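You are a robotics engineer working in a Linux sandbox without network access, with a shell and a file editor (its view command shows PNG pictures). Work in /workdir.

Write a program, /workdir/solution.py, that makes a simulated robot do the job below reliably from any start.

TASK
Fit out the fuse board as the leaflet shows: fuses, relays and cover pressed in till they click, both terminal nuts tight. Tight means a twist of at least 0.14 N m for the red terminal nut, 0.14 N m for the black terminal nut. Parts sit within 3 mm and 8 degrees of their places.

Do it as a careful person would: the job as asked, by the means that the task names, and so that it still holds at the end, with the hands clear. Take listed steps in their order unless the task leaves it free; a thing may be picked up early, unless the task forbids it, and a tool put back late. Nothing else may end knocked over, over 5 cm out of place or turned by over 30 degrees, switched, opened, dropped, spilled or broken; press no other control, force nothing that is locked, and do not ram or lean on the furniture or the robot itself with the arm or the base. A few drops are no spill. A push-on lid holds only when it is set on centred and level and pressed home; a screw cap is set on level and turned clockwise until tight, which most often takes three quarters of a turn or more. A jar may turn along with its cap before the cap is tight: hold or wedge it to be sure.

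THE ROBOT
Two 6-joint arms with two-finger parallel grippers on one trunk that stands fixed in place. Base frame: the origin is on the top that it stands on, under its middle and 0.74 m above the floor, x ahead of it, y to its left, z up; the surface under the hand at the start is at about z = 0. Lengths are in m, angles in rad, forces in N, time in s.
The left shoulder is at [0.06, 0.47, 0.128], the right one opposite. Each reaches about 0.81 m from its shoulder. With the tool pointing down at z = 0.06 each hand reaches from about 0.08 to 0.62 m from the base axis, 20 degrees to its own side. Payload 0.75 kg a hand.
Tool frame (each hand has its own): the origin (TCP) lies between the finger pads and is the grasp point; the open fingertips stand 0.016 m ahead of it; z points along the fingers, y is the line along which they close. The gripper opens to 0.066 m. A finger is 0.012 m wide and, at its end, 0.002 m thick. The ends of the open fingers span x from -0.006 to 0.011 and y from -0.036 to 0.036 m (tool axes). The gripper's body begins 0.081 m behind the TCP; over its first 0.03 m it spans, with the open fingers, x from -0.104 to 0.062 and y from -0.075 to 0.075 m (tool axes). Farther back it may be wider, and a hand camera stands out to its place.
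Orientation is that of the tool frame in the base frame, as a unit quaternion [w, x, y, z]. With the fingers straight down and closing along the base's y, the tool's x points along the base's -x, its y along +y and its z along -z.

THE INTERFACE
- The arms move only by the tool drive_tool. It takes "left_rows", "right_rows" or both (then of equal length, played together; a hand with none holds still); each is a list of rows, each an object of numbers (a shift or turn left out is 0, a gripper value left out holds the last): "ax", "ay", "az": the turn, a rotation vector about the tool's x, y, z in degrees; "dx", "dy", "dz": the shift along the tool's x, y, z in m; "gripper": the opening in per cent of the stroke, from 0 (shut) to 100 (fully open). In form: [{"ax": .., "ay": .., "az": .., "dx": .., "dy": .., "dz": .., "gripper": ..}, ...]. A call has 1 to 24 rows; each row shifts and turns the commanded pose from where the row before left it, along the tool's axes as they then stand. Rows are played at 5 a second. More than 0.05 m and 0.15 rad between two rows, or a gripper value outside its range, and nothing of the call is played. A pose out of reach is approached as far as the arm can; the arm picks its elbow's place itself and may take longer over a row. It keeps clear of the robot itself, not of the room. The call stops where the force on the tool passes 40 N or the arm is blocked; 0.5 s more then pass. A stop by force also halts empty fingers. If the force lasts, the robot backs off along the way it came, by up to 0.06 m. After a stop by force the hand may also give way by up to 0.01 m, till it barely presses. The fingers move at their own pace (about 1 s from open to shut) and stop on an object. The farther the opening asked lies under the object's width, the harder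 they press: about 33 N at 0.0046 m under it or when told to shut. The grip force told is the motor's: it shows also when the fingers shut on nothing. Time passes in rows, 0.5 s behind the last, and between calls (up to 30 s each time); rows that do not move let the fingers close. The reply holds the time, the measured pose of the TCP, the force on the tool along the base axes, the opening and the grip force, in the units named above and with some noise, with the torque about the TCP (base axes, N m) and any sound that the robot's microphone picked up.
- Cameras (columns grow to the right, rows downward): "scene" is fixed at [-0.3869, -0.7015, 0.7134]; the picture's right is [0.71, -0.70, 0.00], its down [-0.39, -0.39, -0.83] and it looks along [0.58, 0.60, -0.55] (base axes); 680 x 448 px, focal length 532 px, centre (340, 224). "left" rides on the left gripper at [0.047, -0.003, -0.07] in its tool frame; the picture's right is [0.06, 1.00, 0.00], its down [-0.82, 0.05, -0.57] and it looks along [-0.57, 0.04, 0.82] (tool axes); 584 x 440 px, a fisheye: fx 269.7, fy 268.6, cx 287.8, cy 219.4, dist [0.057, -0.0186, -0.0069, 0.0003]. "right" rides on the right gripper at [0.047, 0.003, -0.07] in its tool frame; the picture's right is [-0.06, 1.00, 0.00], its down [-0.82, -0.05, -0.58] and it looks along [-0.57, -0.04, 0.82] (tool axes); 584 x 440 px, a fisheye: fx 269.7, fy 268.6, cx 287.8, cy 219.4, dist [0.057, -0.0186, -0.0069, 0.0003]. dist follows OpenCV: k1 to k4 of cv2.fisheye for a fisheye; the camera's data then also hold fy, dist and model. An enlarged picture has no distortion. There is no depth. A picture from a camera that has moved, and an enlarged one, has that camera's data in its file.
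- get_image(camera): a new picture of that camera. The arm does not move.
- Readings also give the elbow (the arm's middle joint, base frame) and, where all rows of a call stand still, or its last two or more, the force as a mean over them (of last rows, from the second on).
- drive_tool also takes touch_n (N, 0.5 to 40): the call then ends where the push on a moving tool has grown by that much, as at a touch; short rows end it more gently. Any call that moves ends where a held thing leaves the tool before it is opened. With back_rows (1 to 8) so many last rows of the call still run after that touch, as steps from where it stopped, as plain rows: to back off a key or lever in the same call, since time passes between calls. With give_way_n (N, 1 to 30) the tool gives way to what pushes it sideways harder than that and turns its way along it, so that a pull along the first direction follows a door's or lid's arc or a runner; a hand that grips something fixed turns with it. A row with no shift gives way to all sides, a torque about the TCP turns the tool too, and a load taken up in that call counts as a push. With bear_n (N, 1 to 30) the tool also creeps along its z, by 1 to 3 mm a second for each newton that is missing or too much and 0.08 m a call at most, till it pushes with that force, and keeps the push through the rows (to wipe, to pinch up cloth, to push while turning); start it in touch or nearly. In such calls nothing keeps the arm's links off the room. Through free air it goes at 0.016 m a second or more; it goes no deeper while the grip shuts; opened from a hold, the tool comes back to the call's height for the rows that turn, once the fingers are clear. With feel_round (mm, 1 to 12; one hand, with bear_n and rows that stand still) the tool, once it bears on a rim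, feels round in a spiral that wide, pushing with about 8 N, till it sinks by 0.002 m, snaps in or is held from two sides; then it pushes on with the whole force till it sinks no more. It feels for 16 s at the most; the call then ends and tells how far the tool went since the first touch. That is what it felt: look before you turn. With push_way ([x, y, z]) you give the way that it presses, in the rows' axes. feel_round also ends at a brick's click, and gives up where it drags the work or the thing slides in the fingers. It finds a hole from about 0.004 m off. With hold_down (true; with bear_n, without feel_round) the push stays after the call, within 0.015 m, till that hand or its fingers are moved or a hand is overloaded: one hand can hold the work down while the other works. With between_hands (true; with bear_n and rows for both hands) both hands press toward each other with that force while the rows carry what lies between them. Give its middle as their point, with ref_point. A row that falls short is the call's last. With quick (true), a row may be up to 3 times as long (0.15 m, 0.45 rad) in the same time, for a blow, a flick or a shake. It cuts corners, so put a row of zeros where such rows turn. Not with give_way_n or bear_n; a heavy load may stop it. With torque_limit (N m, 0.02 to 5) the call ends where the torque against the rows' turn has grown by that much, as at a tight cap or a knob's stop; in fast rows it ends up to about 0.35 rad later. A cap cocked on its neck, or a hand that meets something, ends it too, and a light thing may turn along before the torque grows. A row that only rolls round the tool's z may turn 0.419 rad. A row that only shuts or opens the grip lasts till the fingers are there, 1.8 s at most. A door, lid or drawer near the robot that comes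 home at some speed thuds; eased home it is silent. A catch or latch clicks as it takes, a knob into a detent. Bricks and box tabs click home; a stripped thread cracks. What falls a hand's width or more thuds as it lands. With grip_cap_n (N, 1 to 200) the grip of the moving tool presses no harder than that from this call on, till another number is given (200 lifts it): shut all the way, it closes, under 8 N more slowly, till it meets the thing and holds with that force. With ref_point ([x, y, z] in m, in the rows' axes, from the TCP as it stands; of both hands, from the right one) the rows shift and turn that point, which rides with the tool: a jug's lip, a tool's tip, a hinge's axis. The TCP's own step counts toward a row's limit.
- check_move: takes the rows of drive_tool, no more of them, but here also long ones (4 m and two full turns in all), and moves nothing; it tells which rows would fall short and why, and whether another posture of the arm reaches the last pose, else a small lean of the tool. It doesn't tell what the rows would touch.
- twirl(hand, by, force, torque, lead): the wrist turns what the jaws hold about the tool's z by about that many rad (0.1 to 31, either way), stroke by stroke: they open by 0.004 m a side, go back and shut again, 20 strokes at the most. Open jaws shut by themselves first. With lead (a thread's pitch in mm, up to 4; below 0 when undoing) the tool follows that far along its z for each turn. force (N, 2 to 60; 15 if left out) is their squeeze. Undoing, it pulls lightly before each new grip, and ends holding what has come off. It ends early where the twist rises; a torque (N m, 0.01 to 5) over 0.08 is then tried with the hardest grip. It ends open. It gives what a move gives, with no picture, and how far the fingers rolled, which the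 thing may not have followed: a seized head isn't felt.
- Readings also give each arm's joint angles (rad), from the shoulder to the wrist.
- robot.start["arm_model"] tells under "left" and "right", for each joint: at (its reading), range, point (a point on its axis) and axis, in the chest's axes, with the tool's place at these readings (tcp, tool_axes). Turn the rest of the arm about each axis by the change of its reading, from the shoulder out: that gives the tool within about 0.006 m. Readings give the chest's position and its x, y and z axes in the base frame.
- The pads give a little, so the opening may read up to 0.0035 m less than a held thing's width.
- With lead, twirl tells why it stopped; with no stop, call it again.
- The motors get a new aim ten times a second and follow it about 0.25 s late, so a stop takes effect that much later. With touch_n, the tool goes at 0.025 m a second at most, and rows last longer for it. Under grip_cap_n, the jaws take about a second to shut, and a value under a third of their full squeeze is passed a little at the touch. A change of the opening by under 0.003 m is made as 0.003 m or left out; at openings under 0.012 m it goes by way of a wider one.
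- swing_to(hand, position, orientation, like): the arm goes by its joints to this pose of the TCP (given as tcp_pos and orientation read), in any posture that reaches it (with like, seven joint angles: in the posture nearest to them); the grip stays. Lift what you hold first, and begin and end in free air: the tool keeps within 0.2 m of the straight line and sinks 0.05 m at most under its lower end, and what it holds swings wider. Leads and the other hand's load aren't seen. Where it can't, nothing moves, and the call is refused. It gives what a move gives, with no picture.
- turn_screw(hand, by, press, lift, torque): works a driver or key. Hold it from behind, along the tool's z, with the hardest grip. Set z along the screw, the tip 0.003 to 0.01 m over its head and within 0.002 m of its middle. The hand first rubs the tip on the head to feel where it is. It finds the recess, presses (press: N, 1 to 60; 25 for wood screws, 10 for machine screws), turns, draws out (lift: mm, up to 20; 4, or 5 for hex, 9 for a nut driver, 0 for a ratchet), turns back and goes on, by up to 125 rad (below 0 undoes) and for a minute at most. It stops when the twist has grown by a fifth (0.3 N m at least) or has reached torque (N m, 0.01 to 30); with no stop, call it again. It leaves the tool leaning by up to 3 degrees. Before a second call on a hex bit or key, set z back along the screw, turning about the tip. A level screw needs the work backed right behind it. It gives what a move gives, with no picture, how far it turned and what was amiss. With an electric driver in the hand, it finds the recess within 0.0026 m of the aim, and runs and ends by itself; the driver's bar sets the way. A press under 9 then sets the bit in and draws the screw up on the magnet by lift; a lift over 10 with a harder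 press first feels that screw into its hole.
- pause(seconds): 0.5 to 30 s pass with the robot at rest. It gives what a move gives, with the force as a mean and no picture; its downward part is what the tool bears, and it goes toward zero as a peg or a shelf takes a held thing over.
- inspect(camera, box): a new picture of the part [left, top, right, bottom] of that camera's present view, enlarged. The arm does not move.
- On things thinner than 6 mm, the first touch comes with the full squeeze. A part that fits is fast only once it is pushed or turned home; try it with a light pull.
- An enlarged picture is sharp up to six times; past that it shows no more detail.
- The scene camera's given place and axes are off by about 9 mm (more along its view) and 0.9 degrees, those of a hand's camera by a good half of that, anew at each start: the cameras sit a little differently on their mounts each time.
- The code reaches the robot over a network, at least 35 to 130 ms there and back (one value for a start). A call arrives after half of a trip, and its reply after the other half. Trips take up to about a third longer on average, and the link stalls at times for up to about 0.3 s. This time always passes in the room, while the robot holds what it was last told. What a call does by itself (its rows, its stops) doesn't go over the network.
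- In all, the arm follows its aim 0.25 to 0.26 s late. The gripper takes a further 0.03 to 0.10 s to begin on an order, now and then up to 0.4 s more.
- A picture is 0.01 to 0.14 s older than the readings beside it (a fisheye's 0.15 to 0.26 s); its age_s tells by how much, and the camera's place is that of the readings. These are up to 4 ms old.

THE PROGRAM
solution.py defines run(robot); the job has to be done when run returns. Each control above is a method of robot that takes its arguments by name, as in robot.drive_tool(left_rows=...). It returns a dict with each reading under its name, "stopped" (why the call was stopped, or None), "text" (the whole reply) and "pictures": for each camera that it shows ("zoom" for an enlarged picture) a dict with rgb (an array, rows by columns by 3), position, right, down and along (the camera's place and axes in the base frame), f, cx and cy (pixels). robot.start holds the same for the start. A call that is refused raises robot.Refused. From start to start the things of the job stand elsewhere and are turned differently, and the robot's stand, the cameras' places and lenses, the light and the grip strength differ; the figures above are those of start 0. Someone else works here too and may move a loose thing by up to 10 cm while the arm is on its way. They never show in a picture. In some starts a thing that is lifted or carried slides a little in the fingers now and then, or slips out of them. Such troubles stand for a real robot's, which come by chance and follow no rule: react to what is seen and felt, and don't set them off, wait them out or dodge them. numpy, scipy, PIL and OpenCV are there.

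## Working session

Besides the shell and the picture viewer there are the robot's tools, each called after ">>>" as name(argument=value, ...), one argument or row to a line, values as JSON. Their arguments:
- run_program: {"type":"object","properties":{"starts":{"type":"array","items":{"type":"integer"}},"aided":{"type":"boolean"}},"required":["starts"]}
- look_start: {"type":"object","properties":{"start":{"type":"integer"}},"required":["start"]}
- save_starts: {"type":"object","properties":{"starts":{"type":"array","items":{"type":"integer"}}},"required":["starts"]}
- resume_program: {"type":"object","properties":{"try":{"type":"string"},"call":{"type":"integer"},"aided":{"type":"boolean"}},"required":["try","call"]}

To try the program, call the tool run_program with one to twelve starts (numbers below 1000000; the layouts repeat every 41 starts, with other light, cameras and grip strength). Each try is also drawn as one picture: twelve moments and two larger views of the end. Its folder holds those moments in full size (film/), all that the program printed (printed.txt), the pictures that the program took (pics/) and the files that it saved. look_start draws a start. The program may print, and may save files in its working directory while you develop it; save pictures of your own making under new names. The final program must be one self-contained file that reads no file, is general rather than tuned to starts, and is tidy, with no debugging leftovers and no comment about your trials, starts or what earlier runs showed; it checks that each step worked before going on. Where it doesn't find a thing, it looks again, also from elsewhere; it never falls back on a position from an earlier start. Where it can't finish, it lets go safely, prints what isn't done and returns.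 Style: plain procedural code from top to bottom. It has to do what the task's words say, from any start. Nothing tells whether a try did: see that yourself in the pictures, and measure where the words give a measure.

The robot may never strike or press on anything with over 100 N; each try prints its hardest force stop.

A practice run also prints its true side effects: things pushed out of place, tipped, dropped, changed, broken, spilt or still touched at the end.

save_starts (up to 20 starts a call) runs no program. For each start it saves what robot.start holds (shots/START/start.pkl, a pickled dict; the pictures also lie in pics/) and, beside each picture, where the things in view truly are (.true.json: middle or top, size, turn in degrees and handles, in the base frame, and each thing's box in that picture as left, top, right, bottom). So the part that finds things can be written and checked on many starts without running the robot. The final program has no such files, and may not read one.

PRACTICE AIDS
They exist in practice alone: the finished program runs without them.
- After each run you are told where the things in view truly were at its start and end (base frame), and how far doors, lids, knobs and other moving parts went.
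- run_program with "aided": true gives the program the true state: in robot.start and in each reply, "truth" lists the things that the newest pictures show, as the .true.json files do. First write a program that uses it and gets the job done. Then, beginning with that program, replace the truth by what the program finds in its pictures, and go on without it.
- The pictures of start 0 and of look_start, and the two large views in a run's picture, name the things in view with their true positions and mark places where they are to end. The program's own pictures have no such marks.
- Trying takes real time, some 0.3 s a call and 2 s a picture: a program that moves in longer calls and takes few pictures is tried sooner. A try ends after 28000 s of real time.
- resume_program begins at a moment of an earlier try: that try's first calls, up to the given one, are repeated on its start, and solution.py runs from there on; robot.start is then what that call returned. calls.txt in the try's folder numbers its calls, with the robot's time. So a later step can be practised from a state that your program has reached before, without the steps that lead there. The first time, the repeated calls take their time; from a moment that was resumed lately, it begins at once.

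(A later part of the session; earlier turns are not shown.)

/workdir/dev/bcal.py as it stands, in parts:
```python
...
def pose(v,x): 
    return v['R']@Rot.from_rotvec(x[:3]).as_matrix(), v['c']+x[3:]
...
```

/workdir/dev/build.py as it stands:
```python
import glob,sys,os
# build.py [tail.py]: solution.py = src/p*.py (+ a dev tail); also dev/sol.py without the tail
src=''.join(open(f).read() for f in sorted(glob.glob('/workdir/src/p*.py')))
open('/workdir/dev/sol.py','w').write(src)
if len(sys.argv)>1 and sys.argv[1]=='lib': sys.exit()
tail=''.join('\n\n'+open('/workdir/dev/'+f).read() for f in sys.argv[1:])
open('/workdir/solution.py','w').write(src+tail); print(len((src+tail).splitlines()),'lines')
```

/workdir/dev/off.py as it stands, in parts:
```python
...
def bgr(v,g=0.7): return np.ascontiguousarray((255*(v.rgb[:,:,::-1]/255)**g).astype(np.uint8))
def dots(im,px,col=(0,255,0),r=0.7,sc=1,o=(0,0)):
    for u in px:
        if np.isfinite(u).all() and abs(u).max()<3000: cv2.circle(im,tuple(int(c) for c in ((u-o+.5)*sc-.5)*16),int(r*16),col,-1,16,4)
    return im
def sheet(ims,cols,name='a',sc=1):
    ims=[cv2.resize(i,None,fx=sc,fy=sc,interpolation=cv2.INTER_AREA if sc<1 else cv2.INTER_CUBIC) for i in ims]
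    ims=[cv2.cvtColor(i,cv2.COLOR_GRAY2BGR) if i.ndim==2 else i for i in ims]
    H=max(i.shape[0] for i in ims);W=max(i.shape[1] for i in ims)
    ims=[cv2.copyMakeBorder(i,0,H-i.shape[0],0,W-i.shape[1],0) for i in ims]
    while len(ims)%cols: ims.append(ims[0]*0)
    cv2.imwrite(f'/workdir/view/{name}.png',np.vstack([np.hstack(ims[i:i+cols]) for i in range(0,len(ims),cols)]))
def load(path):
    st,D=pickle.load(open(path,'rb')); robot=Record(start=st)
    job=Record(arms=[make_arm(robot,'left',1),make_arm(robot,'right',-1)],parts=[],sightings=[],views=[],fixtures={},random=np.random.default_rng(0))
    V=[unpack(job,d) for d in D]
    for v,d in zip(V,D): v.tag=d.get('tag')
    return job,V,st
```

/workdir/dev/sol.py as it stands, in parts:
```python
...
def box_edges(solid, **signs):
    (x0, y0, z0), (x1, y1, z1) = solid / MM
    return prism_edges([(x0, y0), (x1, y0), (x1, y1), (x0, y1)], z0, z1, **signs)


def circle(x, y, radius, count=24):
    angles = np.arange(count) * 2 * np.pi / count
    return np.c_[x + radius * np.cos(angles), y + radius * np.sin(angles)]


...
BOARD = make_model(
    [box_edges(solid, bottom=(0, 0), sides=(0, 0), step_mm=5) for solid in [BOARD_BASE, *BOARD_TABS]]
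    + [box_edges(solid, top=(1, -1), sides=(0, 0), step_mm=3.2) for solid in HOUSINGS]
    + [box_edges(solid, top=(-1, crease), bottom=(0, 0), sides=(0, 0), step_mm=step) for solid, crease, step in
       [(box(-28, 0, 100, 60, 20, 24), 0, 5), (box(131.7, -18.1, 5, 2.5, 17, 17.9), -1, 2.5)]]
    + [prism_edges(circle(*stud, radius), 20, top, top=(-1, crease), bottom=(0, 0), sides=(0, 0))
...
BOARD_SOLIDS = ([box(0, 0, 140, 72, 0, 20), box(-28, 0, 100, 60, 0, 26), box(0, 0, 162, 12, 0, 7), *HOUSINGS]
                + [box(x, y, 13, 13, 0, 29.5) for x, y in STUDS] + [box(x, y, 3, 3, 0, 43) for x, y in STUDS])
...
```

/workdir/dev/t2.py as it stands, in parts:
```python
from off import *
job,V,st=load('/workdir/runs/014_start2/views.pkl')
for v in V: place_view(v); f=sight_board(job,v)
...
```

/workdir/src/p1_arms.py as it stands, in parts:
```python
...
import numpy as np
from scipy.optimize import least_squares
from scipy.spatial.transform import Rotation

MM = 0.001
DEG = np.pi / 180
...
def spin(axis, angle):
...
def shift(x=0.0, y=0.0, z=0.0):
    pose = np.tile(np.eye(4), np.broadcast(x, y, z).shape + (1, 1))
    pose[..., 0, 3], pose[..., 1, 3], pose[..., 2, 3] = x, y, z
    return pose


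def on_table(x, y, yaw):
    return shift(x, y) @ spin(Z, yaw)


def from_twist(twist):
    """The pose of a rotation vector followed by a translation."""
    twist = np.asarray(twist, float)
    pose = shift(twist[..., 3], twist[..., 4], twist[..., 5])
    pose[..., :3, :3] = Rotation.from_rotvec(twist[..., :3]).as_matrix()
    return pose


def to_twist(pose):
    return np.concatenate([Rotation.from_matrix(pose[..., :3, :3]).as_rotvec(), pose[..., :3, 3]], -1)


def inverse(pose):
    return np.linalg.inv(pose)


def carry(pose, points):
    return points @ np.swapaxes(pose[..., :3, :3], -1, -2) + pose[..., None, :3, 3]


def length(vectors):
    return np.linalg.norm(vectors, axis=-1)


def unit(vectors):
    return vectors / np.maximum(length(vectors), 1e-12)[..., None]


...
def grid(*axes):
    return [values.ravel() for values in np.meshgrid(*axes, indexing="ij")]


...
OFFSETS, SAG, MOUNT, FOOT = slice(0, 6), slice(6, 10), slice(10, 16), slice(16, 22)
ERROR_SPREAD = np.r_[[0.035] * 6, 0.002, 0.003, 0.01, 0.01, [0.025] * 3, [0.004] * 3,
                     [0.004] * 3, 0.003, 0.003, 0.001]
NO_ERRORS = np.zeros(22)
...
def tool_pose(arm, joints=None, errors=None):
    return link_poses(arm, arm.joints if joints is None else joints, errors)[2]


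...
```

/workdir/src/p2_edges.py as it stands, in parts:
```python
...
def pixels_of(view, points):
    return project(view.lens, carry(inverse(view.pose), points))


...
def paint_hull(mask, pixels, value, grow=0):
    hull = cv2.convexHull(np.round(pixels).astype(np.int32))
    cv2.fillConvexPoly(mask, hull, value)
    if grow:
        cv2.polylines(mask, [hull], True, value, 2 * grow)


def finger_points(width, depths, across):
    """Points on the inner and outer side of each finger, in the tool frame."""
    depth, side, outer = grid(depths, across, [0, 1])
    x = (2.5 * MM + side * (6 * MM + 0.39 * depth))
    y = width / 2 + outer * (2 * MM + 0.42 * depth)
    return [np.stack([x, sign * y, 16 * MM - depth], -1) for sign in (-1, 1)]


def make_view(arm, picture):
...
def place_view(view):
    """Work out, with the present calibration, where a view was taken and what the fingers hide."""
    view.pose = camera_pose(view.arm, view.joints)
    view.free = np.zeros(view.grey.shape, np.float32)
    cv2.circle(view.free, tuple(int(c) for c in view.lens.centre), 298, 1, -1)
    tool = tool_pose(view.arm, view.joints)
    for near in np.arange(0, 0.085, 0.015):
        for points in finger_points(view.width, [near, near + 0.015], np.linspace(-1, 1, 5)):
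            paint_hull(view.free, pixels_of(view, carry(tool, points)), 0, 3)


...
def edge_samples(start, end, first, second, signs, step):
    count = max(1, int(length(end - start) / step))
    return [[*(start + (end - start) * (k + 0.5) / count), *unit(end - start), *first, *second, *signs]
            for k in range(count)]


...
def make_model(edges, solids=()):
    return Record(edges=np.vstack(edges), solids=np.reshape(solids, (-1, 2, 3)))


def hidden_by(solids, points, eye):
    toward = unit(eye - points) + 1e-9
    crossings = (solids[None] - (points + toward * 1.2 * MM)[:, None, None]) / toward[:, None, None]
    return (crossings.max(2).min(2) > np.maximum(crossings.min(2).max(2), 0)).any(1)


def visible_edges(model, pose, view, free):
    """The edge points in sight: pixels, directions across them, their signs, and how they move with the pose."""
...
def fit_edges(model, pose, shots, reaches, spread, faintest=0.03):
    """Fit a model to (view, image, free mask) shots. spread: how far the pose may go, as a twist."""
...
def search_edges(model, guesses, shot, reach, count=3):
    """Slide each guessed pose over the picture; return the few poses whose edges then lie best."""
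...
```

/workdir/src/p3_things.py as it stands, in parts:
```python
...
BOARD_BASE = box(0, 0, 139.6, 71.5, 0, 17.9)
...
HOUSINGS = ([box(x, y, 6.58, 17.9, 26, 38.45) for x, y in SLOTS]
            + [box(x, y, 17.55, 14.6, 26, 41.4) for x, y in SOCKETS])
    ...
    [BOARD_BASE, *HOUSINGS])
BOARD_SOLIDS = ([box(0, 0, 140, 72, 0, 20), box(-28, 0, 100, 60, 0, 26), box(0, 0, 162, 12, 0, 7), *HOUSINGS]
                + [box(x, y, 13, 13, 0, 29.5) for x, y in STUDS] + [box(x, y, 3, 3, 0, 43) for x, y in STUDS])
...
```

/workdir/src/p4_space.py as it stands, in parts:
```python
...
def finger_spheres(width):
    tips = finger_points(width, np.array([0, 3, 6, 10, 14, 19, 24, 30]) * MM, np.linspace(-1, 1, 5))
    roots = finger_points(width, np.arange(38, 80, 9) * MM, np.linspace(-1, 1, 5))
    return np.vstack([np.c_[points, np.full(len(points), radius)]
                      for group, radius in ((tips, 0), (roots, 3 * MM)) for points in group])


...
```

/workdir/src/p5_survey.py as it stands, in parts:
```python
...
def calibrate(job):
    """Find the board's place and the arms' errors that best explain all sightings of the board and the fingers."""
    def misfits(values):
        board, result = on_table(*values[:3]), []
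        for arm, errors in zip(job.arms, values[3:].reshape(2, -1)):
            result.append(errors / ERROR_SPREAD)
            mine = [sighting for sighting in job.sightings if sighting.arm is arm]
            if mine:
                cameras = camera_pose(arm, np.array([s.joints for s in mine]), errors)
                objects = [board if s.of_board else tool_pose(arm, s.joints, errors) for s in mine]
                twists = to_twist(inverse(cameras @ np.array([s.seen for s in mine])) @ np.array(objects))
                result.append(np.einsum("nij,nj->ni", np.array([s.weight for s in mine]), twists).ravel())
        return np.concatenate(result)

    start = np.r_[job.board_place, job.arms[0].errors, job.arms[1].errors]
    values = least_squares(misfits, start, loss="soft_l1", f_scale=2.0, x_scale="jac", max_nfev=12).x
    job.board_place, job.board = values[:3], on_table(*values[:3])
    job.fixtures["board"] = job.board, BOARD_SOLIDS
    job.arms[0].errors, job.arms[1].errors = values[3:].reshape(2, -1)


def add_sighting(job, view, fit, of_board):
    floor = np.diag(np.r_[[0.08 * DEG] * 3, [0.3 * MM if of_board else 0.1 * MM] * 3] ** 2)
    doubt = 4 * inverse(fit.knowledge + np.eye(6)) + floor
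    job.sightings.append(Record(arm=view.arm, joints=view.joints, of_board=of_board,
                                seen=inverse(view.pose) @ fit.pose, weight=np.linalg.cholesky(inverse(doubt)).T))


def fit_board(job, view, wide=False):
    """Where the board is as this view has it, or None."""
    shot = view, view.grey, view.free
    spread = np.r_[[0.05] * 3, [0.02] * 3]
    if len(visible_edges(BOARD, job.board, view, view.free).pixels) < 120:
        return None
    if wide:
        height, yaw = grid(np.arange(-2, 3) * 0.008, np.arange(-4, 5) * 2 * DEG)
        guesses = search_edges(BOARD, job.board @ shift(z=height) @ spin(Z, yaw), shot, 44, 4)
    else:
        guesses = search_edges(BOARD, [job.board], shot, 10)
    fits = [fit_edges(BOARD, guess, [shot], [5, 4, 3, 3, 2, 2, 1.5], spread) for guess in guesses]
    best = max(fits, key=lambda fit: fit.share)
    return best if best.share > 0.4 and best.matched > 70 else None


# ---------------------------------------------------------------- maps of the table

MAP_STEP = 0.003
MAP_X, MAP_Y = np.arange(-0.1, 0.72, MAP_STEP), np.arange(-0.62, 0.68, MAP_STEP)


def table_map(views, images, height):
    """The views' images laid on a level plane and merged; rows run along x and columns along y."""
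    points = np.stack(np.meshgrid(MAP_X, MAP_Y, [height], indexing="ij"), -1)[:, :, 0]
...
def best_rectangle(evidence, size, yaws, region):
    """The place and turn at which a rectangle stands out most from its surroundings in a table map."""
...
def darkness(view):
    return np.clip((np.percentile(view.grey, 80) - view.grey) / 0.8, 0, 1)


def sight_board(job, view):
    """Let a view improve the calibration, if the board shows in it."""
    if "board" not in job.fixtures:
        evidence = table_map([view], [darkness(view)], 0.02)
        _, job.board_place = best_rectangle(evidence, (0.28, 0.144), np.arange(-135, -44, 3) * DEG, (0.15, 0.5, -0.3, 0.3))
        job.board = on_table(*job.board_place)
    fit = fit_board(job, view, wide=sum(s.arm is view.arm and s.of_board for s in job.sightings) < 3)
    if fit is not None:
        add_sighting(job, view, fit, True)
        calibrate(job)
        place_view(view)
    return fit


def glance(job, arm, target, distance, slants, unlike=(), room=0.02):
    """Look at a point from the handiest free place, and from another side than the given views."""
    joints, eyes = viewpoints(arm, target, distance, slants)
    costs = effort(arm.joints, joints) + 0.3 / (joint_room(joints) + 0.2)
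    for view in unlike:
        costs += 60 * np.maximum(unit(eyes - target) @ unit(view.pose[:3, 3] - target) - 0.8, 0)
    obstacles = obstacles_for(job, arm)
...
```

```bash
cd /workdir/src && cat > /workdir/dev/ed.py <<'E'
def sub(f,a,b,n=1):
    f='/workdir/src/'+f; s=open(f).read(); assert s.count(a)==n,(f,a,s.count(a)); open(f,'w').write(s.replace(a,b))
def func(f,name,new):
    """replace top-level def name (up to the next top-level statement)"""
    import re
    f='/workdir/src/'+f; s=open(f).read(); m=re.search(r'^def %s\(.*?(?=^\S|\Z)'%name,s,re.S|re.M); assert m,(f,name)
    tail='\n\n\n' if m.end()<len(s) else '\n'
    open(f,'w').write(s[:m.start()]+(new.strip('\n')+tail if new.strip() else '')+s[m.end():])
def app(f,t): open('/workdir/src/'+f,'a').write(t)
E
cd /workdir/dev && python3 - <<'E'
from ed import *
sub('p1_arms.py',"""0.01, 0.01, [0.025] * 3, [0.004] * 3,
                     [0.004] * 3,""","""0.01, 0.01, [0.008] * 3, 0.004, 0.004, 0.006,
                     [0.003] * 3,""")
func('p2_edges.py','finger_points','''
def finger_points(width, depths, across):
    """For each finger, points on its inner and outer side at these depths behind its tip, in the tool frame."""
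    depth, share, outer = grid(depths, across, [0, 1])
    x = (1 - share) * (-0.6 * MM - 0.38 * depth) + share * (9.7 * MM + 0.2 * depth)
    y = width / 2 + np.where(outer, 1.5 * MM + 0.44 * depth, 0.1 * np.maximum(depth - 0.012, 0))
    return [np.stack([x, sign * y, 16.3 * MM - depth], -1) for sign in (-1, 1)]
''')
sub('p2_edges.py',"""    for near in np.arange(0, 0.085, 0.015):
        for points in finger_points(view.width, [near, near + 0.015], np.linspace(-1, 1, 5)):
            paint_hull(view.free, pixels_of(view, carry(tool, points)), 0, 3)
""","""    for points, side in zip(finger_points(view.width, np.arange(0, 0.08, 0.005), [0, 0.5, 1]), (-1, 1)):
        knuckle = np.stack(grid([0.0, 0.028], side * (view.width / 2 + np.array([0.015, 0.06])), [-0.03, -0.06]), -1)
        for hull in (points, np.vstack([points[-48:], knuckle])):
            paint_hull(view.free, pixels_of(view, carry(tool, hull)), 0, 2)
""")
sub('p4_space.py',"np.linspace(-1, 1, 5))","np.linspace(0, 1, 5))",2)
sub('p4_space.py',"((tips, 0), (roots, 3 * MM))","((tips, 0), (roots, 5 * MM))")
sub('p2_edges.py',"def hidden_by(",'''def finger_model(width):
    """The outlines of both fingers as their hand's camera sees them."""
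    lines = [([-0.3, -0.2, 16.3], [-17.2, 4.7, -28.7], [-0.5, -1, 0], 2.5), ([0.7, 0, 16.3], [8.4, 0, 16.3], [0, -1, 0], 1.2),
             ([9.42, 0, 16.3], [15.85, 14.35, -15.7], [1, 1, 0], 2.0)]
    samples = []
    for mirror in ([1, -1, 1], [1, 1, 1]):
        for start, end, outward, step in lines:
            start, end = (np.array([start, end]) * MM + [0, width / 2, 0]) * mirror
            out = unit(np.cross(end - start, [0.047, 0, -0.069] - start))
            out *= np.sign(out @ np.multiply(outward, mirror))
            toward = np.cross(out, unit(end - start))
            toward *= np.sign(toward @ ([0.047, 0, -0.069] - start))
            samples += edge_samples(start, end, unit(out + toward), unit(out - toward), (1, 0), step * MM)
    return make_model([samples])


def hidden_by(''')
sub('p5_survey.py',"def fit_board(",'''def sight_fingers(job, view):
    """Calibrate the camera's mount on the open fingers."""
    model, shot, tool = finger_model(view.width), (view, view.grey, np.ones_like(view.free)), tool_pose(view.arm, view.joints)
    depth, turn = grid(np.arange(-15, 16, 3) * MM, np.array([-1.5, 0, 1.5]) * DEG)
    fits = [fit_edges(model, guess, [shot], [6, 4, 3, 2, 1.5], np.r_[[0.02] * 3, [0.005] * 3], 0.1)
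            for guess in search_edges(model, tool @ shift(z=depth) @ spin(Z, turn), shot, 44)]
    best = max(fits, key=lambda fit: fit.matched)
    if best.share > 0.6:
        add_sighting(job, view, best, False)
    return best


def fit_board(''')
sub('p5_survey.py',"""    job.board_place, job.board = values[:3], on_table(*values[:3])
    job.fixtures["board"] = job.board, BOARD_SOLIDS
""","""    job.board_place, job.board = values[:3], on_table(*values[:3])
""")
func('p5_survey.py','sight_board','''
def sight_board(job, view):
    """Let a view improve the calibration, if the board or the open fingers show in it."""
    seen = [sighting.of_board for sighting in job.sightings if sighting.arm is view.arm]
    if seen.count(False) < 3 and view.width > 0.06:
        sight_fingers(job, view)
        calibrate(job)
        place_view(view)
    if "board" not in job.fixtures:
        evidence = table_map([view], [darkness(view)], 0.02)
        _, job.board_place = best_rectangle(evidence, (0.28, 0.144), np.arange(-126, -53, 3) * DEG, (0.15, 0.5, -0.3, 0.3))
        job.board = on_table(*job.board_place)
    fit = fit_board(job, view, wide=seen.count(True) < 3)
    if fit is not None:
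        add_sighting(job, view, fit, True)
        calibrate(job)
        job.fixtures["board"] = job.board, BOARD_SOLIDS
        place_view(view)
    return fit
''')
E
sed -i 's/fixtures={},random/fixtures={},board_place=np.zeros(3),random/' off.py
python3 build.py lib; cat > t4.py <<'E'
from off import *
ims=[]
for S in sys.argv[1:]:
    job,V,st=load(glob.glob(f'/workdir/runs/01[45]_start{S}/views.pkl')[-1]); out=''
    for k,v in enumerate(V):
        place_view(v); f=sight_board(job,v)
        if f is None: out+=' -'; continue
        d=to_twist(inverse(job.board)@v.pose@job.sightings[-1].seen); out+=' %d:%.2f/%.1f'%(k,f.share,length(d[3:])*1000)
        if k in (0,1,2,5) and S==sys.argv[1]: ims.append(dots((bgr(v)*(0.6+0.4*v.free[...,None])).astype(np.uint8),visible_edges(BOARD,job.board,v,v.free).pixels))
    print(S,job.board_place*[1000,1000,57.3],out)
    for a in job.arms: print('  ',sum(not s.of_board for s in job.sightings if s.arm is a),a.errors[OFFSETS]/DEG,a.errors[SAG]*1000,a.errors[MOUNT]*np.repeat([57.3,1000],3),a.errors[FOOT]*np.repeat([57.3,1000],3))
    for v in V: place_view(v)
    pickle.dump((job,V),open(f'/tmp/cal{S}.pkl','wb'))
sheet(ims,3)
E
python3 t4.py 5 2 12 14 29
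```

```text
5 [310.44 -35.47 -90.71]  0:0.52/1.1 1:0.57/1.4 - 3:0.44/25.0 4:0.53/0.5 - 6:0.49/0.2 - 8:0.68/1.3 - - 11:0.59/0.8 - - - - - - 18:0.74/1.1 19:0.84/0.3 20:0.66/0.2 - - 23:0.84/0.3 24:0.73/1.4 25:0.73/0.5 - - - -
   3 [-0.14 -0.25  0.06 -1.75 -2.18 -2.21] [ 0.76 -1.11 -3.48 -0.66] [-0.53 -0.42 -0.16 -1.78  2.94 10.52] [  0.    -0.    -0.    -0.18 -13.67  -0.3 ]
   3 [-1.22 -0.15 -0.12  1.98  1.58  1.27] [  0.86  -0.32  -3.32 -11.55] [-1.08 -0.51 -0.49  3.71 -6.17  0.73] [ 0.17  0.09 -0.01  0.18 13.67 -0.29]
2 [307.99 -49.89 -90.16]  0:0.78/1.4 1:0.88/0.5 2:0.80/1.2 - - 5:0.75/0.1 6:0.86/0.3 7:0.87/1.8 - 9:0.86/0.3 10:0.79/1.5 11:0.83/2.5 - - - - - - - - - - - 23:0.77/0.2 24:0.89/0.1 25:0.68/0.2 - - 28:0.77/0.4 29:0.85/0.3 30:0.82/1.0 31:0.78/0.5 32:0.81/0.4 33:0.85/0.5 34:0.60/0.4 35:0.54/12.1 36:0.65/16.4 - 38:0.57/3.5
   3 [-1.44 -0.01  0.2   4.06  0.24  0.23] [ 0.37 -0.67  4.43 -7.43] [-0.35  0.16 -0.19 -2.3  -1.47  1.87] [-0.02 -0.04 -0.01 -0.12 -2.09 -0.2 ]
   3 [ 0.51 -0.08  0.31 -1.87  0.07  3.11] [ 0.56 -1.59 -0.82 -2.24] [ 0.17  0.21  0.07 -0.77 -3.2   8.28] [-0.12 -0.27  0.    0.12  2.09 -0.31]
12 [360.24  -1.06 -90.12]  0:0.78/0.4 1:0.81/0.4 2:0.82/0.8 - 4:0.86/0.7 5:0.78/0.6 6:0.78/0.4 7:0.81/0.8 8:0.85/0.7 9:0.78/0.4 10:0.83/1.1 - - 13:0.56/2.6 - - - - - 19:0.83/0.1 20:0.94/0.8 21:0.89/0.3 - - 24:0.77/0.2 25:0.88/0.3 26:0.84/0.8 27:0.78/2.3 28:0.71/0.7 29:0.82/0.6 30:0.62/0.1
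   3 [ 0.76 -0.07 -0.21 -3.06  0.08  1.07] [ 0.72  4.5  -3.91 -5.85] [-0.44  0.37 -0.44 -5.75 -4.05  2.18] [-0.08 -0.08  0.01  0.02  2.02  0.19]
   3 [-0.59 -0.13 -0.22  1.97  0.39  0.56] [ 0.22  0.69 -0.51 -6.42] [-0.44  0.38 -0.29  2.54  0.96  8.55] [ 0.15  0.1  -0.   -0.02 -2.02 -0.74]
14 [362.3    2.71 -89.78]  0:0.72/0.0 1:0.92/0.2 2:0.79/0.5 - - 5:0.85/0.5 6:0.83/0.1 7:0.65/0.2 - - 10:0.69/1.5 - 12:0.76/0.3 13:0.77/0.3 - - 16:0.44/2.3 - 18:0.49/6.7 - 20:0.53/25.5 21:0.76/0.4 22:0.86/2.3 23:0.81/0.2 - - 26:0.87/0.1 27:0.75/0.5 28:0.68/0.4 29:0.71/1.0 - -
   3 [ 0.06 -0.21 -0.04  0.23 -0.3   2.05] [ 0.53 -1.5   1.16  5.02] [-0.43  0.23  0.39 -1.39  3.45 -9.78] [-0.01  0.02  0.   -0.16  1.11 -0.43]
   3 [-1.27 -0.69  0.7   4.27 -1.23 -2.16] [ 1.01 -1.12 -1.61 -7.97] [ 0.04 -0.14  0.51  0.23 -1.51 -7.28] [ 0.29  0.04 -0.01  0.16 -1.11 -0.51]
29 [261.08 -30.68 -89.06]  0:0.55/0.7 1:0.57/6.1 - 3:0.46/3.1 4:0.52/0.9 - 6:0.49/0.2 - - - - - - - 14:0.49/1.6 - - - 18:0.43/7.6 - 20:0.71/0.3 21:0.85/0.2 22:0.60/2.9 - - 25:0.77/0.6 26:0.78/0.6 27:0.81/0.3 28:0.80/0.2 29:0.65/6.5 30:0.72/1.5 -
   3 [ 1.76  0.13 -0.06 -2.4   2.42 -1.06] [ 0.95  1.47  0.8  -2.8 ] [-0.09  0.51 -0.17  0.76  2.28  5.68] [ -0.05  -0.02   0.01   0.36 -15.26   1.84]
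   3 [ 1.01  0.96 -0.25 -0.51 -2.15 -2.03] [-0.53 -1.77  1.92 -6.64] [-0.69 -0.13  0.05 -0.6  -5.17 -9.47] [-0.01 -0.65  0.01 -0.36 15.26  0.47]
```

View /workdir/view/a.png

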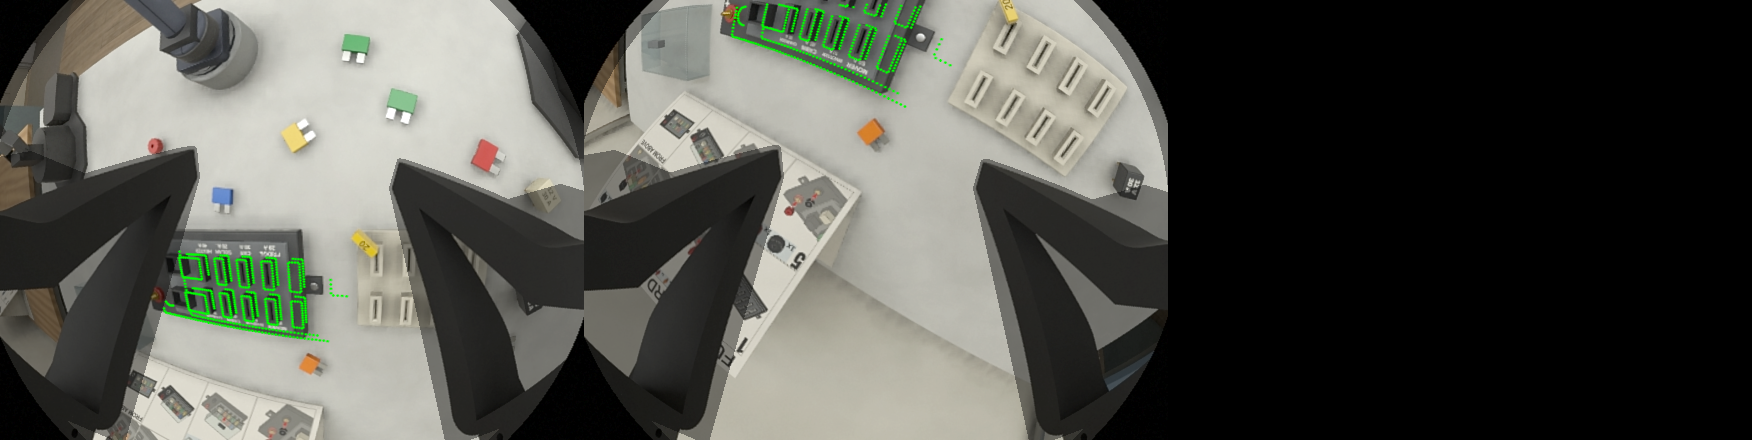

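```bash
cd /workdir/dev && python3 - <<'E'
from ed import *
sub('p3_things.py',"BOARD_SOLIDS =","""BOARD_OUTLINE = make_model([box_edges(BOARD_BASE, step_mm=5)] + [box_edges(solid, step_mm=12) for solid in HOUSINGS],
                           BOARD.solids)
BOARD_SOLIDS =""")
func('p5_survey.py','fit_board','''
def fit_board(job, view, wide=False):
    """Where the board is as this view has it, or None."""
    free = view.free.copy()
    for part in job.parts:
        if part.pose is not None and part.kind is not COVER:
            pose = tool_pose(view.arm, view.joints) @ view.arm.in_hand if part is view.arm.held else part.pose
            paint_hull(free, pixels_of(view, carry(pose, part.kind.skin)), 0, 2)
    shot = view, view.grey, free

    def best_fit(guesses):
        fits = [fit_edges(BOARD, guess, [shot], [5, 4, 3, 3, 2, 2, 1.5], np.r_[[0.05] * 3, [0.02] * 3]) for guess in guesses]
        return max(fits, key=lambda fit: fit.share)

    if len(visible_edges(BOARD, job.board, view, free).pixels) < 120:
        return None
    if wide:
        height, yaw = grid(np.arange(-2, 3) * 0.008, np.arange(-4, 5) * 2 * DEG)
        best = best_fit(search_edges(BOARD_OUTLINE, job.board @ shift(z=height) @ spin(Z, yaw), shot, 44, 4))
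        best = best_fit(best.pose @ shift(x=np.array([-0.033, 0, 0.033])))
    else:
        best = best_fit([job.board, *search_edges(BOARD, [job.board], shot, 8)])
    return best if best.share > 0.62 and best.matched > 100 else None
''')
E
python3 build.py lib; python3 t4.py 5 2 12 14 29
```

```text
5 [310.   -52.03 -90.67]  0:0.78/11.0 1:0.80/2.3 - 3:0.79/1.1 4:0.86/0.2 5:0.83/0.3 6:0.82/0.3 7:0.95/0.5 8:0.85/0.9 - - 11:0.81/0.1 - - - - - - 18:0.74/1.1 19:0.84/0.5 20:0.66/0.2 - - 23:0.84/0.3 24:0.73/1.4 25:0.73/0.5 - - - -
   3 [-0.05 -0.31  0.23 -1.83 -2.16 -2.16] [ 1.   -1.34  2.51 -2.17] [-0.51 -0.47 -0.15 -1.66  2.95 10.48] [-0.   -0.1  -0.   -0.17  1.9  -0.  ]
   3 [-1.24 -0.41  0.12  1.98  1.55  1.21] [  1.23  -0.41  -2.18 -13.06] [-1.11 -0.54 -0.49  3.75 -6.21  0.76] [ 0.16  0.12 -0.01  0.17 -1.9  -0.5 ]
2 [317.63 -52.12 -91.57]  0:0.78/2.1 1:0.88/0.4 2:0.82/7.1 - - - - - - - - - - - - - - - - - - - - 23:0.76/0.4 24:0.89/0.3 25:0.68/0.2 - - 28:0.77/0.4 29:0.85/0.3 30:0.82/1.0 31:0.78/0.5 32:0.81/0.4 33:0.85/0.5 - - - - -
   3 [ 0.86  0.92 -1.5   5.44  2.62  3.3 ] [ -3.7   -0.65 -79.25  69.67] [ 0.04  0.67 -0.14 -3.21 -1.08  1.71] [ 0.07 -0.08  0.01 -0.01 -6.6   0.55]
   3 [-0.88 -0.23  0.49 -1.83 -0.02  3.11] [ 0.57 -1.65 -1.84 -0.92] [ 0.13  0.2   0.07 -0.74 -3.22  8.31] [-0.2  -0.31 -0.01  0.01  6.6  -0.09]
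12 [360.21  -1.01 -90.12]  0:0.78/0.4 1:0.80/0.4 2:0.82/0.9 - 4:0.87/0.7 5:0.78/0.6 6:0.78/0.4 7:0.81/0.8 8:0.85/0.7 9:0.78/0.4 10:0.83/1.1 - - - - - - - - 19:0.82/0.2 20:0.94/0.8 21:0.89/0.3 - - 24:0.77/0.2 25:0.88/0.3 26:0.84/0.8 27:0.78/2.4 28:0.72/0.7 29:0.81/0.7 30:0.62/0.2
   3 [ 0.76 -0.1  -0.19 -3.03  0.1   1.07] [ 0.79  4.05 -3.34 -6.32] [-0.45  0.37 -0.45 -5.73 -4.05  2.19] [-0.1  -0.06  0.01  0.02  1.93  0.06]
   3 [-0.59 -0.15 -0.21  1.97  0.39  0.56] [ 0.23  0.7  -0.46 -6.5 ] [-0.44  0.38 -0.29  2.54  0.96  8.55] [ 0.14  0.1  -0.   -0.02 -1.93 -0.75]
14 [362.21   2.69 -89.77]  0:0.72/0.0 1:0.91/0.2 2:0.78/0.5 - - 5:0.85/0.5 6:0.83/0.1 7:0.65/0.2 - - 10:0.68/1.4 - 12:0.76/0.3 13:0.77/0.3 - - - - - - - 21:0.76/0.6 22:0.86/2.3 23:0.81/0.2 - - 26:0.87/0.1 27:0.75/0.5 28:0.68/0.4 29:0.71/1.0 - -
   3 [ 0.06 -0.29  0.01  0.13 -0.36  2.08] [ 0.9  -0.16  5.88  4.31] [-0.44  0.24  0.39 -1.42  3.43 -9.83] [ 0.05 -0.01  0.   -0.15  1.2  -0.24]
   3 [-1.26 -0.69  0.71  4.27 -1.24 -2.16] [ 1.01 -1.1  -1.82 -7.91] [ 0.03 -0.14  0.51  0.23 -1.51 -7.28] [ 0.29  0.04 -0.01  0.15 -1.2  -0.52]
29 [260.82 -47.9  -89.04]  0:0.77/4.4 1:0.78/3.5 - 3:0.80/0.2 4:0.79/0.1 5:0.84/0.2 6:0.78/0.2 7:0.72/0.4 8:0.90/0.3 9:0.69/0.6 - - - - 14:0.68/0.3 - - - 18:0.70/1.0 - 20:0.71/0.6 21:0.85/0.4 - - - 25:0.77/0.2 26:0.78/0.6 27:0.80/0.2 28:0.79/0.1 29:0.69/6.2 30:0.72/1.6 -
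   3 [ 1.7  -0.02 -0.01 -2.53  2.38 -1.12] [ 0.56 -1.    1.05 -2.19] [-0.04  0.47 -0.17  0.85  2.35  5.71] [-0.04 -0.05  0.01  0.35  1.79  0.42]
   3 [ 1.04  0.96 -0.24 -0.51 -2.15 -1.99] [-0.57 -2.34  1.69 -9.01] [-0.74 -0.13  0.06 -0.59 -5.24 -9.53] [-0.04 -0.64  0.01 -0.35 -1.79  0.61]
```

```bash
cd /workdir/dev && python3 - <<'E'
from ed import *
func('p5_survey.py','calibrate','''
def misfits(arm, sightings, values):
    """How badly a place of the board and a set of the arm's errors explain each sighting."""
    joints, errors = np.array([s.joints for s in sightings]), values[3:]
    tools = tool_pose(arm, joints, errors)
    objects = np.where(np.array([s.of_board for s in sightings])[:, None, None], on_table(*values[:3]), tools)
    seen = tools @ arm.mount @ from_twist(errors[MOUNT]) @ np.array([s.seen for s in sightings])
    return np.einsum("nij,nj->ni", np.array([s.weight for s in sightings]), to_twist(inverse(seen) @ objects))


def calibrate(job):
    """Find the board's place and the arms' errors that best explain all sightings of the board and the fingers."""
    values = np.r_[job.board_place, job.arms[0].errors, job.arms[1].errors]
    prior = np.r_[1, 1, 1, ERROR_SPREAD ** -2, ERROR_SPREAD ** -2]
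    for tolerated in (1000, 15, 5):
        normal, pull = np.diag(prior), -prior * np.r_[0, 0, 0, values[3:]]
        for arm, own in zip(job.arms, (np.r_[0:25], np.r_[0:3, 25:47])):
            sightings = [s for s in job.sightings if s.arm is arm]
            if sightings:
                now = misfits(arm, sightings, values[own])
                slopes = np.stack([misfits(arm, sightings, values[own] + 1e-6 * e) - now for e in np.eye(25)], -1) / 1e-6
                trust = 1 / (1 + (length(now) / tolerated) ** 2)
                normal[np.ix_(own, own)] += np.einsum("n,nki,nkj->ij", trust, slopes, slopes)
                pull[own] -= np.einsum("n,nki,nk->i", trust, slopes, now)
        values = values + np.linalg.solve(normal, pull)
    job.board_place, job.board = values[:3], on_table(*values[:3])
    job.arms[0].errors, job.arms[1].errors = values[3:].reshape(2, -1)
''')
sub('p1_arms.py',"from scipy.optimize import least_squares\n","")
E
python3 build.py lib; sed -i 's/^    for v in V: place_view(v)$/    for v in V: place_view(v)\n    print("   m",[np.round(length(misfits(a,[s for s in job.sightings if s.arm is a],np.r_[job.board_place,a.errors])),0).astype(int) for a in job.arms])/' t4.py; time python3 t4.py 5 2 12 14 29
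```

```text
5 [309.98 -51.88 -90.67]  0:0.78/0.0 1:0.80/0.5 - 3:0.80/1.1 4:0.86/0.2 5:0.83/0.3 6:0.82/0.3 7:0.95/0.5 8:0.85/0.9 - - 11:0.81/0.1 - - - - - - 18:0.74/0.1 19:0.84/0.5 20:0.66/0.3 - - 23:0.84/0.3 24:0.73/1.3 25:0.73/0.4 - - - -
   3 [-0.05 -0.33  0.24 -1.82 -2.16 -2.16] [ 1.04 -1.37  2.37 -2.14] [-0.51 -0.47 -0.16 -1.66  2.95 10.47] [-0.01 -0.09 -0.   -0.17  2.01 -0.02]
   3 [-1.23 -0.4   0.12  2.01  1.53  1.24] [  1.1   -0.5   -2.03 -12.31] [-1.1  -0.5  -0.49  3.67 -6.19  0.75] [ 0.13  0.1  -0.01  0.17 -2.01 -0.33]
   m [array([2, 2, 2, 1, 2, 1, 2, 2, 1, 2, 3, 2]), array([1, 1, 2, 2, 2, 1, 3, 5, 2])]
2 [319.52 -58.54 -91.84]  0:0.78/0.0 1:0.88/0.5 2:0.81/11.6 - - - - - - 9:0.81/1.5 - - - - - - - - - - - - - 23:0.76/0.0 24:0.89/0.1 25:0.68/0.1 - - 28:0.77/0.4 29:0.85/0.4 30:0.82/0.9 31:0.78/0.5 32:0.81/0.4 33:0.85/0.5 - - - - -
   3 [1.61 0.16 1.13 2.64 0.1  5.64] [-4.41 -0.89 -8.64  3.72] [-0.23 -0.26 -0.23 -1.68 -1.41  1.54] [-0.02  0.02  0.01  0.06 -1.49  0.5 ]
   3 [-1.15 -0.27  0.5  -1.84 -0.01  3.11] [ 0.58 -1.88 -1.41 -1.11] [ 0.14  0.19  0.07 -0.73 -3.21  8.3 ] [-0.21 -0.28 -0.01 -0.06  1.49 -0.1 ]
   m [array([ 1, 59,  1, 18,  1, 16,  4]), array([1, 2, 2, 1, 1, 2, 2, 4, 2, 1, 1, 1])]
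12 [360.23  -0.97 -90.11]  0:0.78/0.0 1:0.81/0.4 2:0.82/0.9 - 4:0.87/0.7 5:0.78/0.7 6:0.79/0.4 7:0.81/1.0 8:0.85/0.8 9:0.78/0.4 10:0.83/1.1 - - - - - - - - 19:0.82/0.0 20:0.94/0.8 21:0.89/0.3 - - 24:0.77/0.2 25:0.88/0.3 26:0.84/0.9 27:0.78/2.4 28:0.71/0.7 29:0.82/0.6 30:0.62/0.2
   3 [ 0.78 -0.15 -0.16 -3.05  0.12  1.1 ] [ 0.82  3.69 -2.91 -7.19] [-0.46  0.38 -0.43 -5.75 -4.07  2.23] [-0.07 -0.09  0.01  0.02  1.75 -0.02]
   3 [-0.6  -0.18 -0.18  1.97  0.38  0.55] [ 0.32  0.47 -0.6  -6.1 ] [-0.43  0.37 -0.3   2.56  0.96  8.55] [ 0.14  0.1  -0.   -0.02 -1.75 -0.76]
   m [array([2, 3, 2, 4, 2, 1, 4, 2, 3, 3, 1, 3, 3]), array([1, 1, 1, 2, 1, 1, 3, 3, 4, 3, 2, 2, 2])]
14 [362.19   2.72 -89.77]  0:0.72/0.0 1:0.92/0.2 2:0.79/0.5 - - 5:0.85/0.5 6:0.83/0.1 7:0.65/0.2 - - 10:0.68/1.4 - 12:0.77/0.3 13:0.77/0.3 - - - - - - - 21:0.76/0.1 22:0.86/2.3 23:0.82/0.2 - - 26:0.87/0.1 27:0.75/0.5 28:0.68/0.4 29:0.71/1.0 - -
   3 [ 0.06 -0.3   0.    0.14 -0.33  2.07] [ 0.9  -0.18  6.62  4.62] [-0.44  0.24  0.39 -1.41  3.43 -9.83] [ 0.05 -0.    0.   -0.16  1.13 -0.33]
   3 [-1.26 -0.74  0.72  4.27 -1.24 -2.16] [ 1.03 -1.23 -1.53 -7.8 ] [ 0.03 -0.15  0.51  0.25 -1.51 -7.28] [ 0.25  0.05 -0.01  0.16 -1.13 -0.51]
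   m [array([1, 3, 1, 1, 1, 2, 2, 1, 2, 4, 1, 1]), array([1, 1, 1, 2, 1, 1, 2, 2, 2, 2])]
29 [260.76 -47.92 -89.06]  0:0.77/1.0 1:0.79/3.6 - 3:0.80/0.3 4:0.79/0.1 5:0.84/0.2 6:0.78/0.2 7:0.72/0.4 8:0.90/0.3 9:0.70/0.6 - - - - 14:0.68/0.3 - - - 18:0.69/1.0 - 20:0.72/0.1 21:0.85/0.4 - - - 25:0.77/0.2 26:0.78/0.6 27:0.80/0.3 28:0.80/0.1 29:0.66/6.3 30:0.72/1.6 -
   3 [ 1.69 -0.02 -0.02 -2.53  2.39 -1.12] [ 0.56 -0.95  1.25 -2.2 ] [-0.03  0.47 -0.17  0.86  2.35  5.71] [-0.04 -0.04  0.01  0.37  1.79  0.43]
   3 [ 1.03  0.85 -0.24 -0.53 -2.15 -2.01] [-0.54 -2.6   0.81 -9.3 ] [-0.74 -0.15  0.07 -0.54 -5.24 -9.55] [-0.11 -0.52  0.01 -0.37 -1.79  0.69]
   m [array([1, 2, 1, 2, 1, 1, 1, 1, 1, 2, 1, 1, 1, 2]), array([2, 2, 0, 2, 1, 2, 2, 2, 1, 3, 2])]
real	0m30.945s
user	0m32.313s
sys	0m1.986s
```

```bash
cd /workdir/dev && cat > t5.py <<'E'
from off import *
job,V,st=load('/workdir/runs/014_start2/views.pkl'); ims=[]
for v in V[:3]:
    place_view(v); f=sight_board(job,v); T=v.pose@job.sightings[-1].seen
    ims.append(dots(bgr(v),visible_edges(BOARD,T,v,v.free).pixels)); print(to_twist(inverse(job.board)@T)*np.repeat([57.3,1000],3), np.sqrt(np.diag(inverse(f.knowledge)))*np.repeat([57.3,1000],3))
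sheet(ims,3)
E
python3 t5.py
```

```text
[-0.1  -0.03 -0.    0.01 -0.02 -0.01] [0.19 0.1  0.04 0.09 0.07 0.19]
[-0.07 -0.25 -0.08  0.34  0.15 -0.38] [0.16 0.17 0.08 0.22 0.17 0.34]
[ -0.92   2.11   0.72   4.13  -0.02 -10.83] [0.41 0.68 0.18 0.39 0.37 1.3 ]
```

View /workdir/view/a.png

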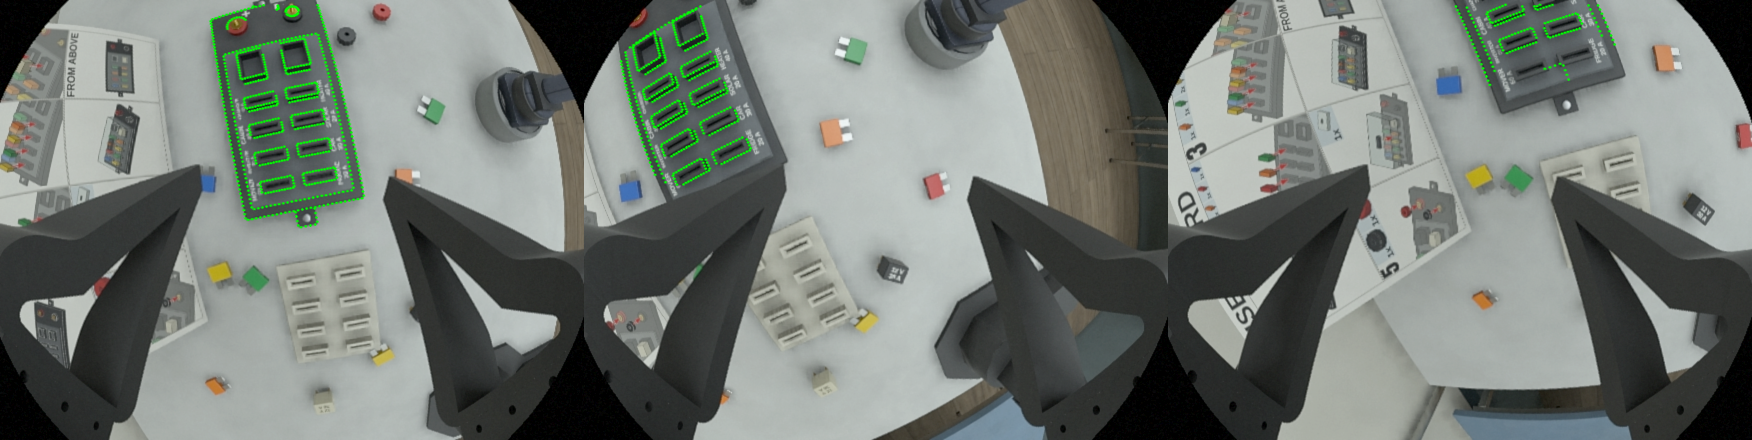

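```bash
cd /workdir/dev && python3 - <<'E'
from ed import *
sub('p5_survey.py',"return max(fits, key=lambda fit: fit.share)","return max(fits, key=lambda fit: fit.matched * fit.share)")
sub('p5_survey.py',"view, free).pixels) < 120:","view, free).pixels) < (330 if wide else 140):")
E
python3 build.py lib; python3 t4.py 5 2 12 14 29 | grep -v '^   [3m]'; cat > t6.py <<'E'
from off import *
ims=[]
for S in (2,5,12,14,29):
    job,V=pickle.load(open(f'/tmp/cal{S}.pkl','rb'))
    for v in V:
        if not isinstance(v.tag,dict) or 'cover' in v.tag['name']: continue
        t=v.tag; odd='fuse' in t['name'] and (t['tilt']!=90 or t['centre'][2]>0.006)
        if not(odd or S in (2,12) or ('fuse' not in t['name'] and S==14)): continue
        u=pixels_of(v,np.array([t['centre']]))[0]; im=cv2.getRectSubPix(bgr(v,.8),(96,96),tuple(map(float,u)))
        im=cv2.resize(im,None,fx=2,fy=2,interpolation=cv2.INTER_CUBIC); cv2.circle(im,(96,96),2,(255,0,255),-1); cv2.putText(im,f"{S} t{t['tilt']} z{t['centre'][2]*1000:.0f}",(2,12),0,.45,(0,0,0),1); ims.append(im)
sheet(ims,9)
E
python3 t6.py
```

```text
5 [310.06 -51.96 -90.68]  0:0.78/0.0 1:0.80/0.5 - - 4:0.86/0.0 5:0.83/0.4 6:0.83/0.4 7:0.95/0.4 8:0.85/0.9 - - 11:0.80/0.2 - - - - - - 18:0.74/0.1 19:0.83/0.5 20:0.65/0.3 - - 23:0.84/0.3 24:0.73/1.3 25:0.73/0.4 - - - -
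2 [308.02 -50.78 -90.21]  0:0.78/0.0 1:0.88/0.5 - - - 5:0.75/0.1 6:0.87/0.3 7:0.87/1.4 - 9:0.86/0.5 10:0.78/1.4 - - - - - - - - - - - - 23:0.76/0.0 24:0.89/0.1 25:0.68/0.2 - - 28:0.77/0.4 29:0.84/0.4 30:0.82/0.9 31:0.78/0.5 32:0.80/0.4 33:0.85/0.5 - - - - -
12 [360.21  -0.91 -90.16]  0:0.78/0.0 1:0.81/0.4 - - 4:0.87/0.6 5:0.77/0.6 6:0.78/0.4 7:0.82/1.1 8:0.85/0.8 9:0.78/0.2 10:0.83/0.9 - - - - - - - - 19:0.82/0.0 20:0.94/0.8 21:0.89/0.3 - - 24:0.77/0.2 25:0.88/0.3 26:0.84/0.9 - 28:0.71/0.5 29:0.82/0.9 30:0.62/0.2
14 [361.91   2.8  -89.74]  0:0.72/0.0 - 2:0.78/0.3 - - 5:0.85/0.6 6:0.83/0.1 7:0.65/0.1 - - 10:0.68/1.5 - 12:0.76/0.2 13:0.77/0.2 - - - - - - - 21:0.76/0.1 22:0.86/2.4 23:0.81/0.2 - - 26:0.87/0.1 27:0.74/0.5 28:0.68/0.4 29:0.71/0.9 - -
29 [260.81 -47.98 -89.07]  0:0.77/1.0 - - 3:0.80/0.5 4:0.79/0.1 5:0.84/0.1 6:0.79/0.2 7:0.72/0.3 8:0.90/0.4 9:0.70/0.6 - - - - 14:0.68/0.3 - - - 18:0.70/1.0 - 20:0.71/0.1 21:0.85/0.4 - - - 25:0.77/0.2 26:0.78/0.6 27:0.80/0.3 28:0.80/0.1 29:0.68/6.3 30:0.72/1.6 -
```

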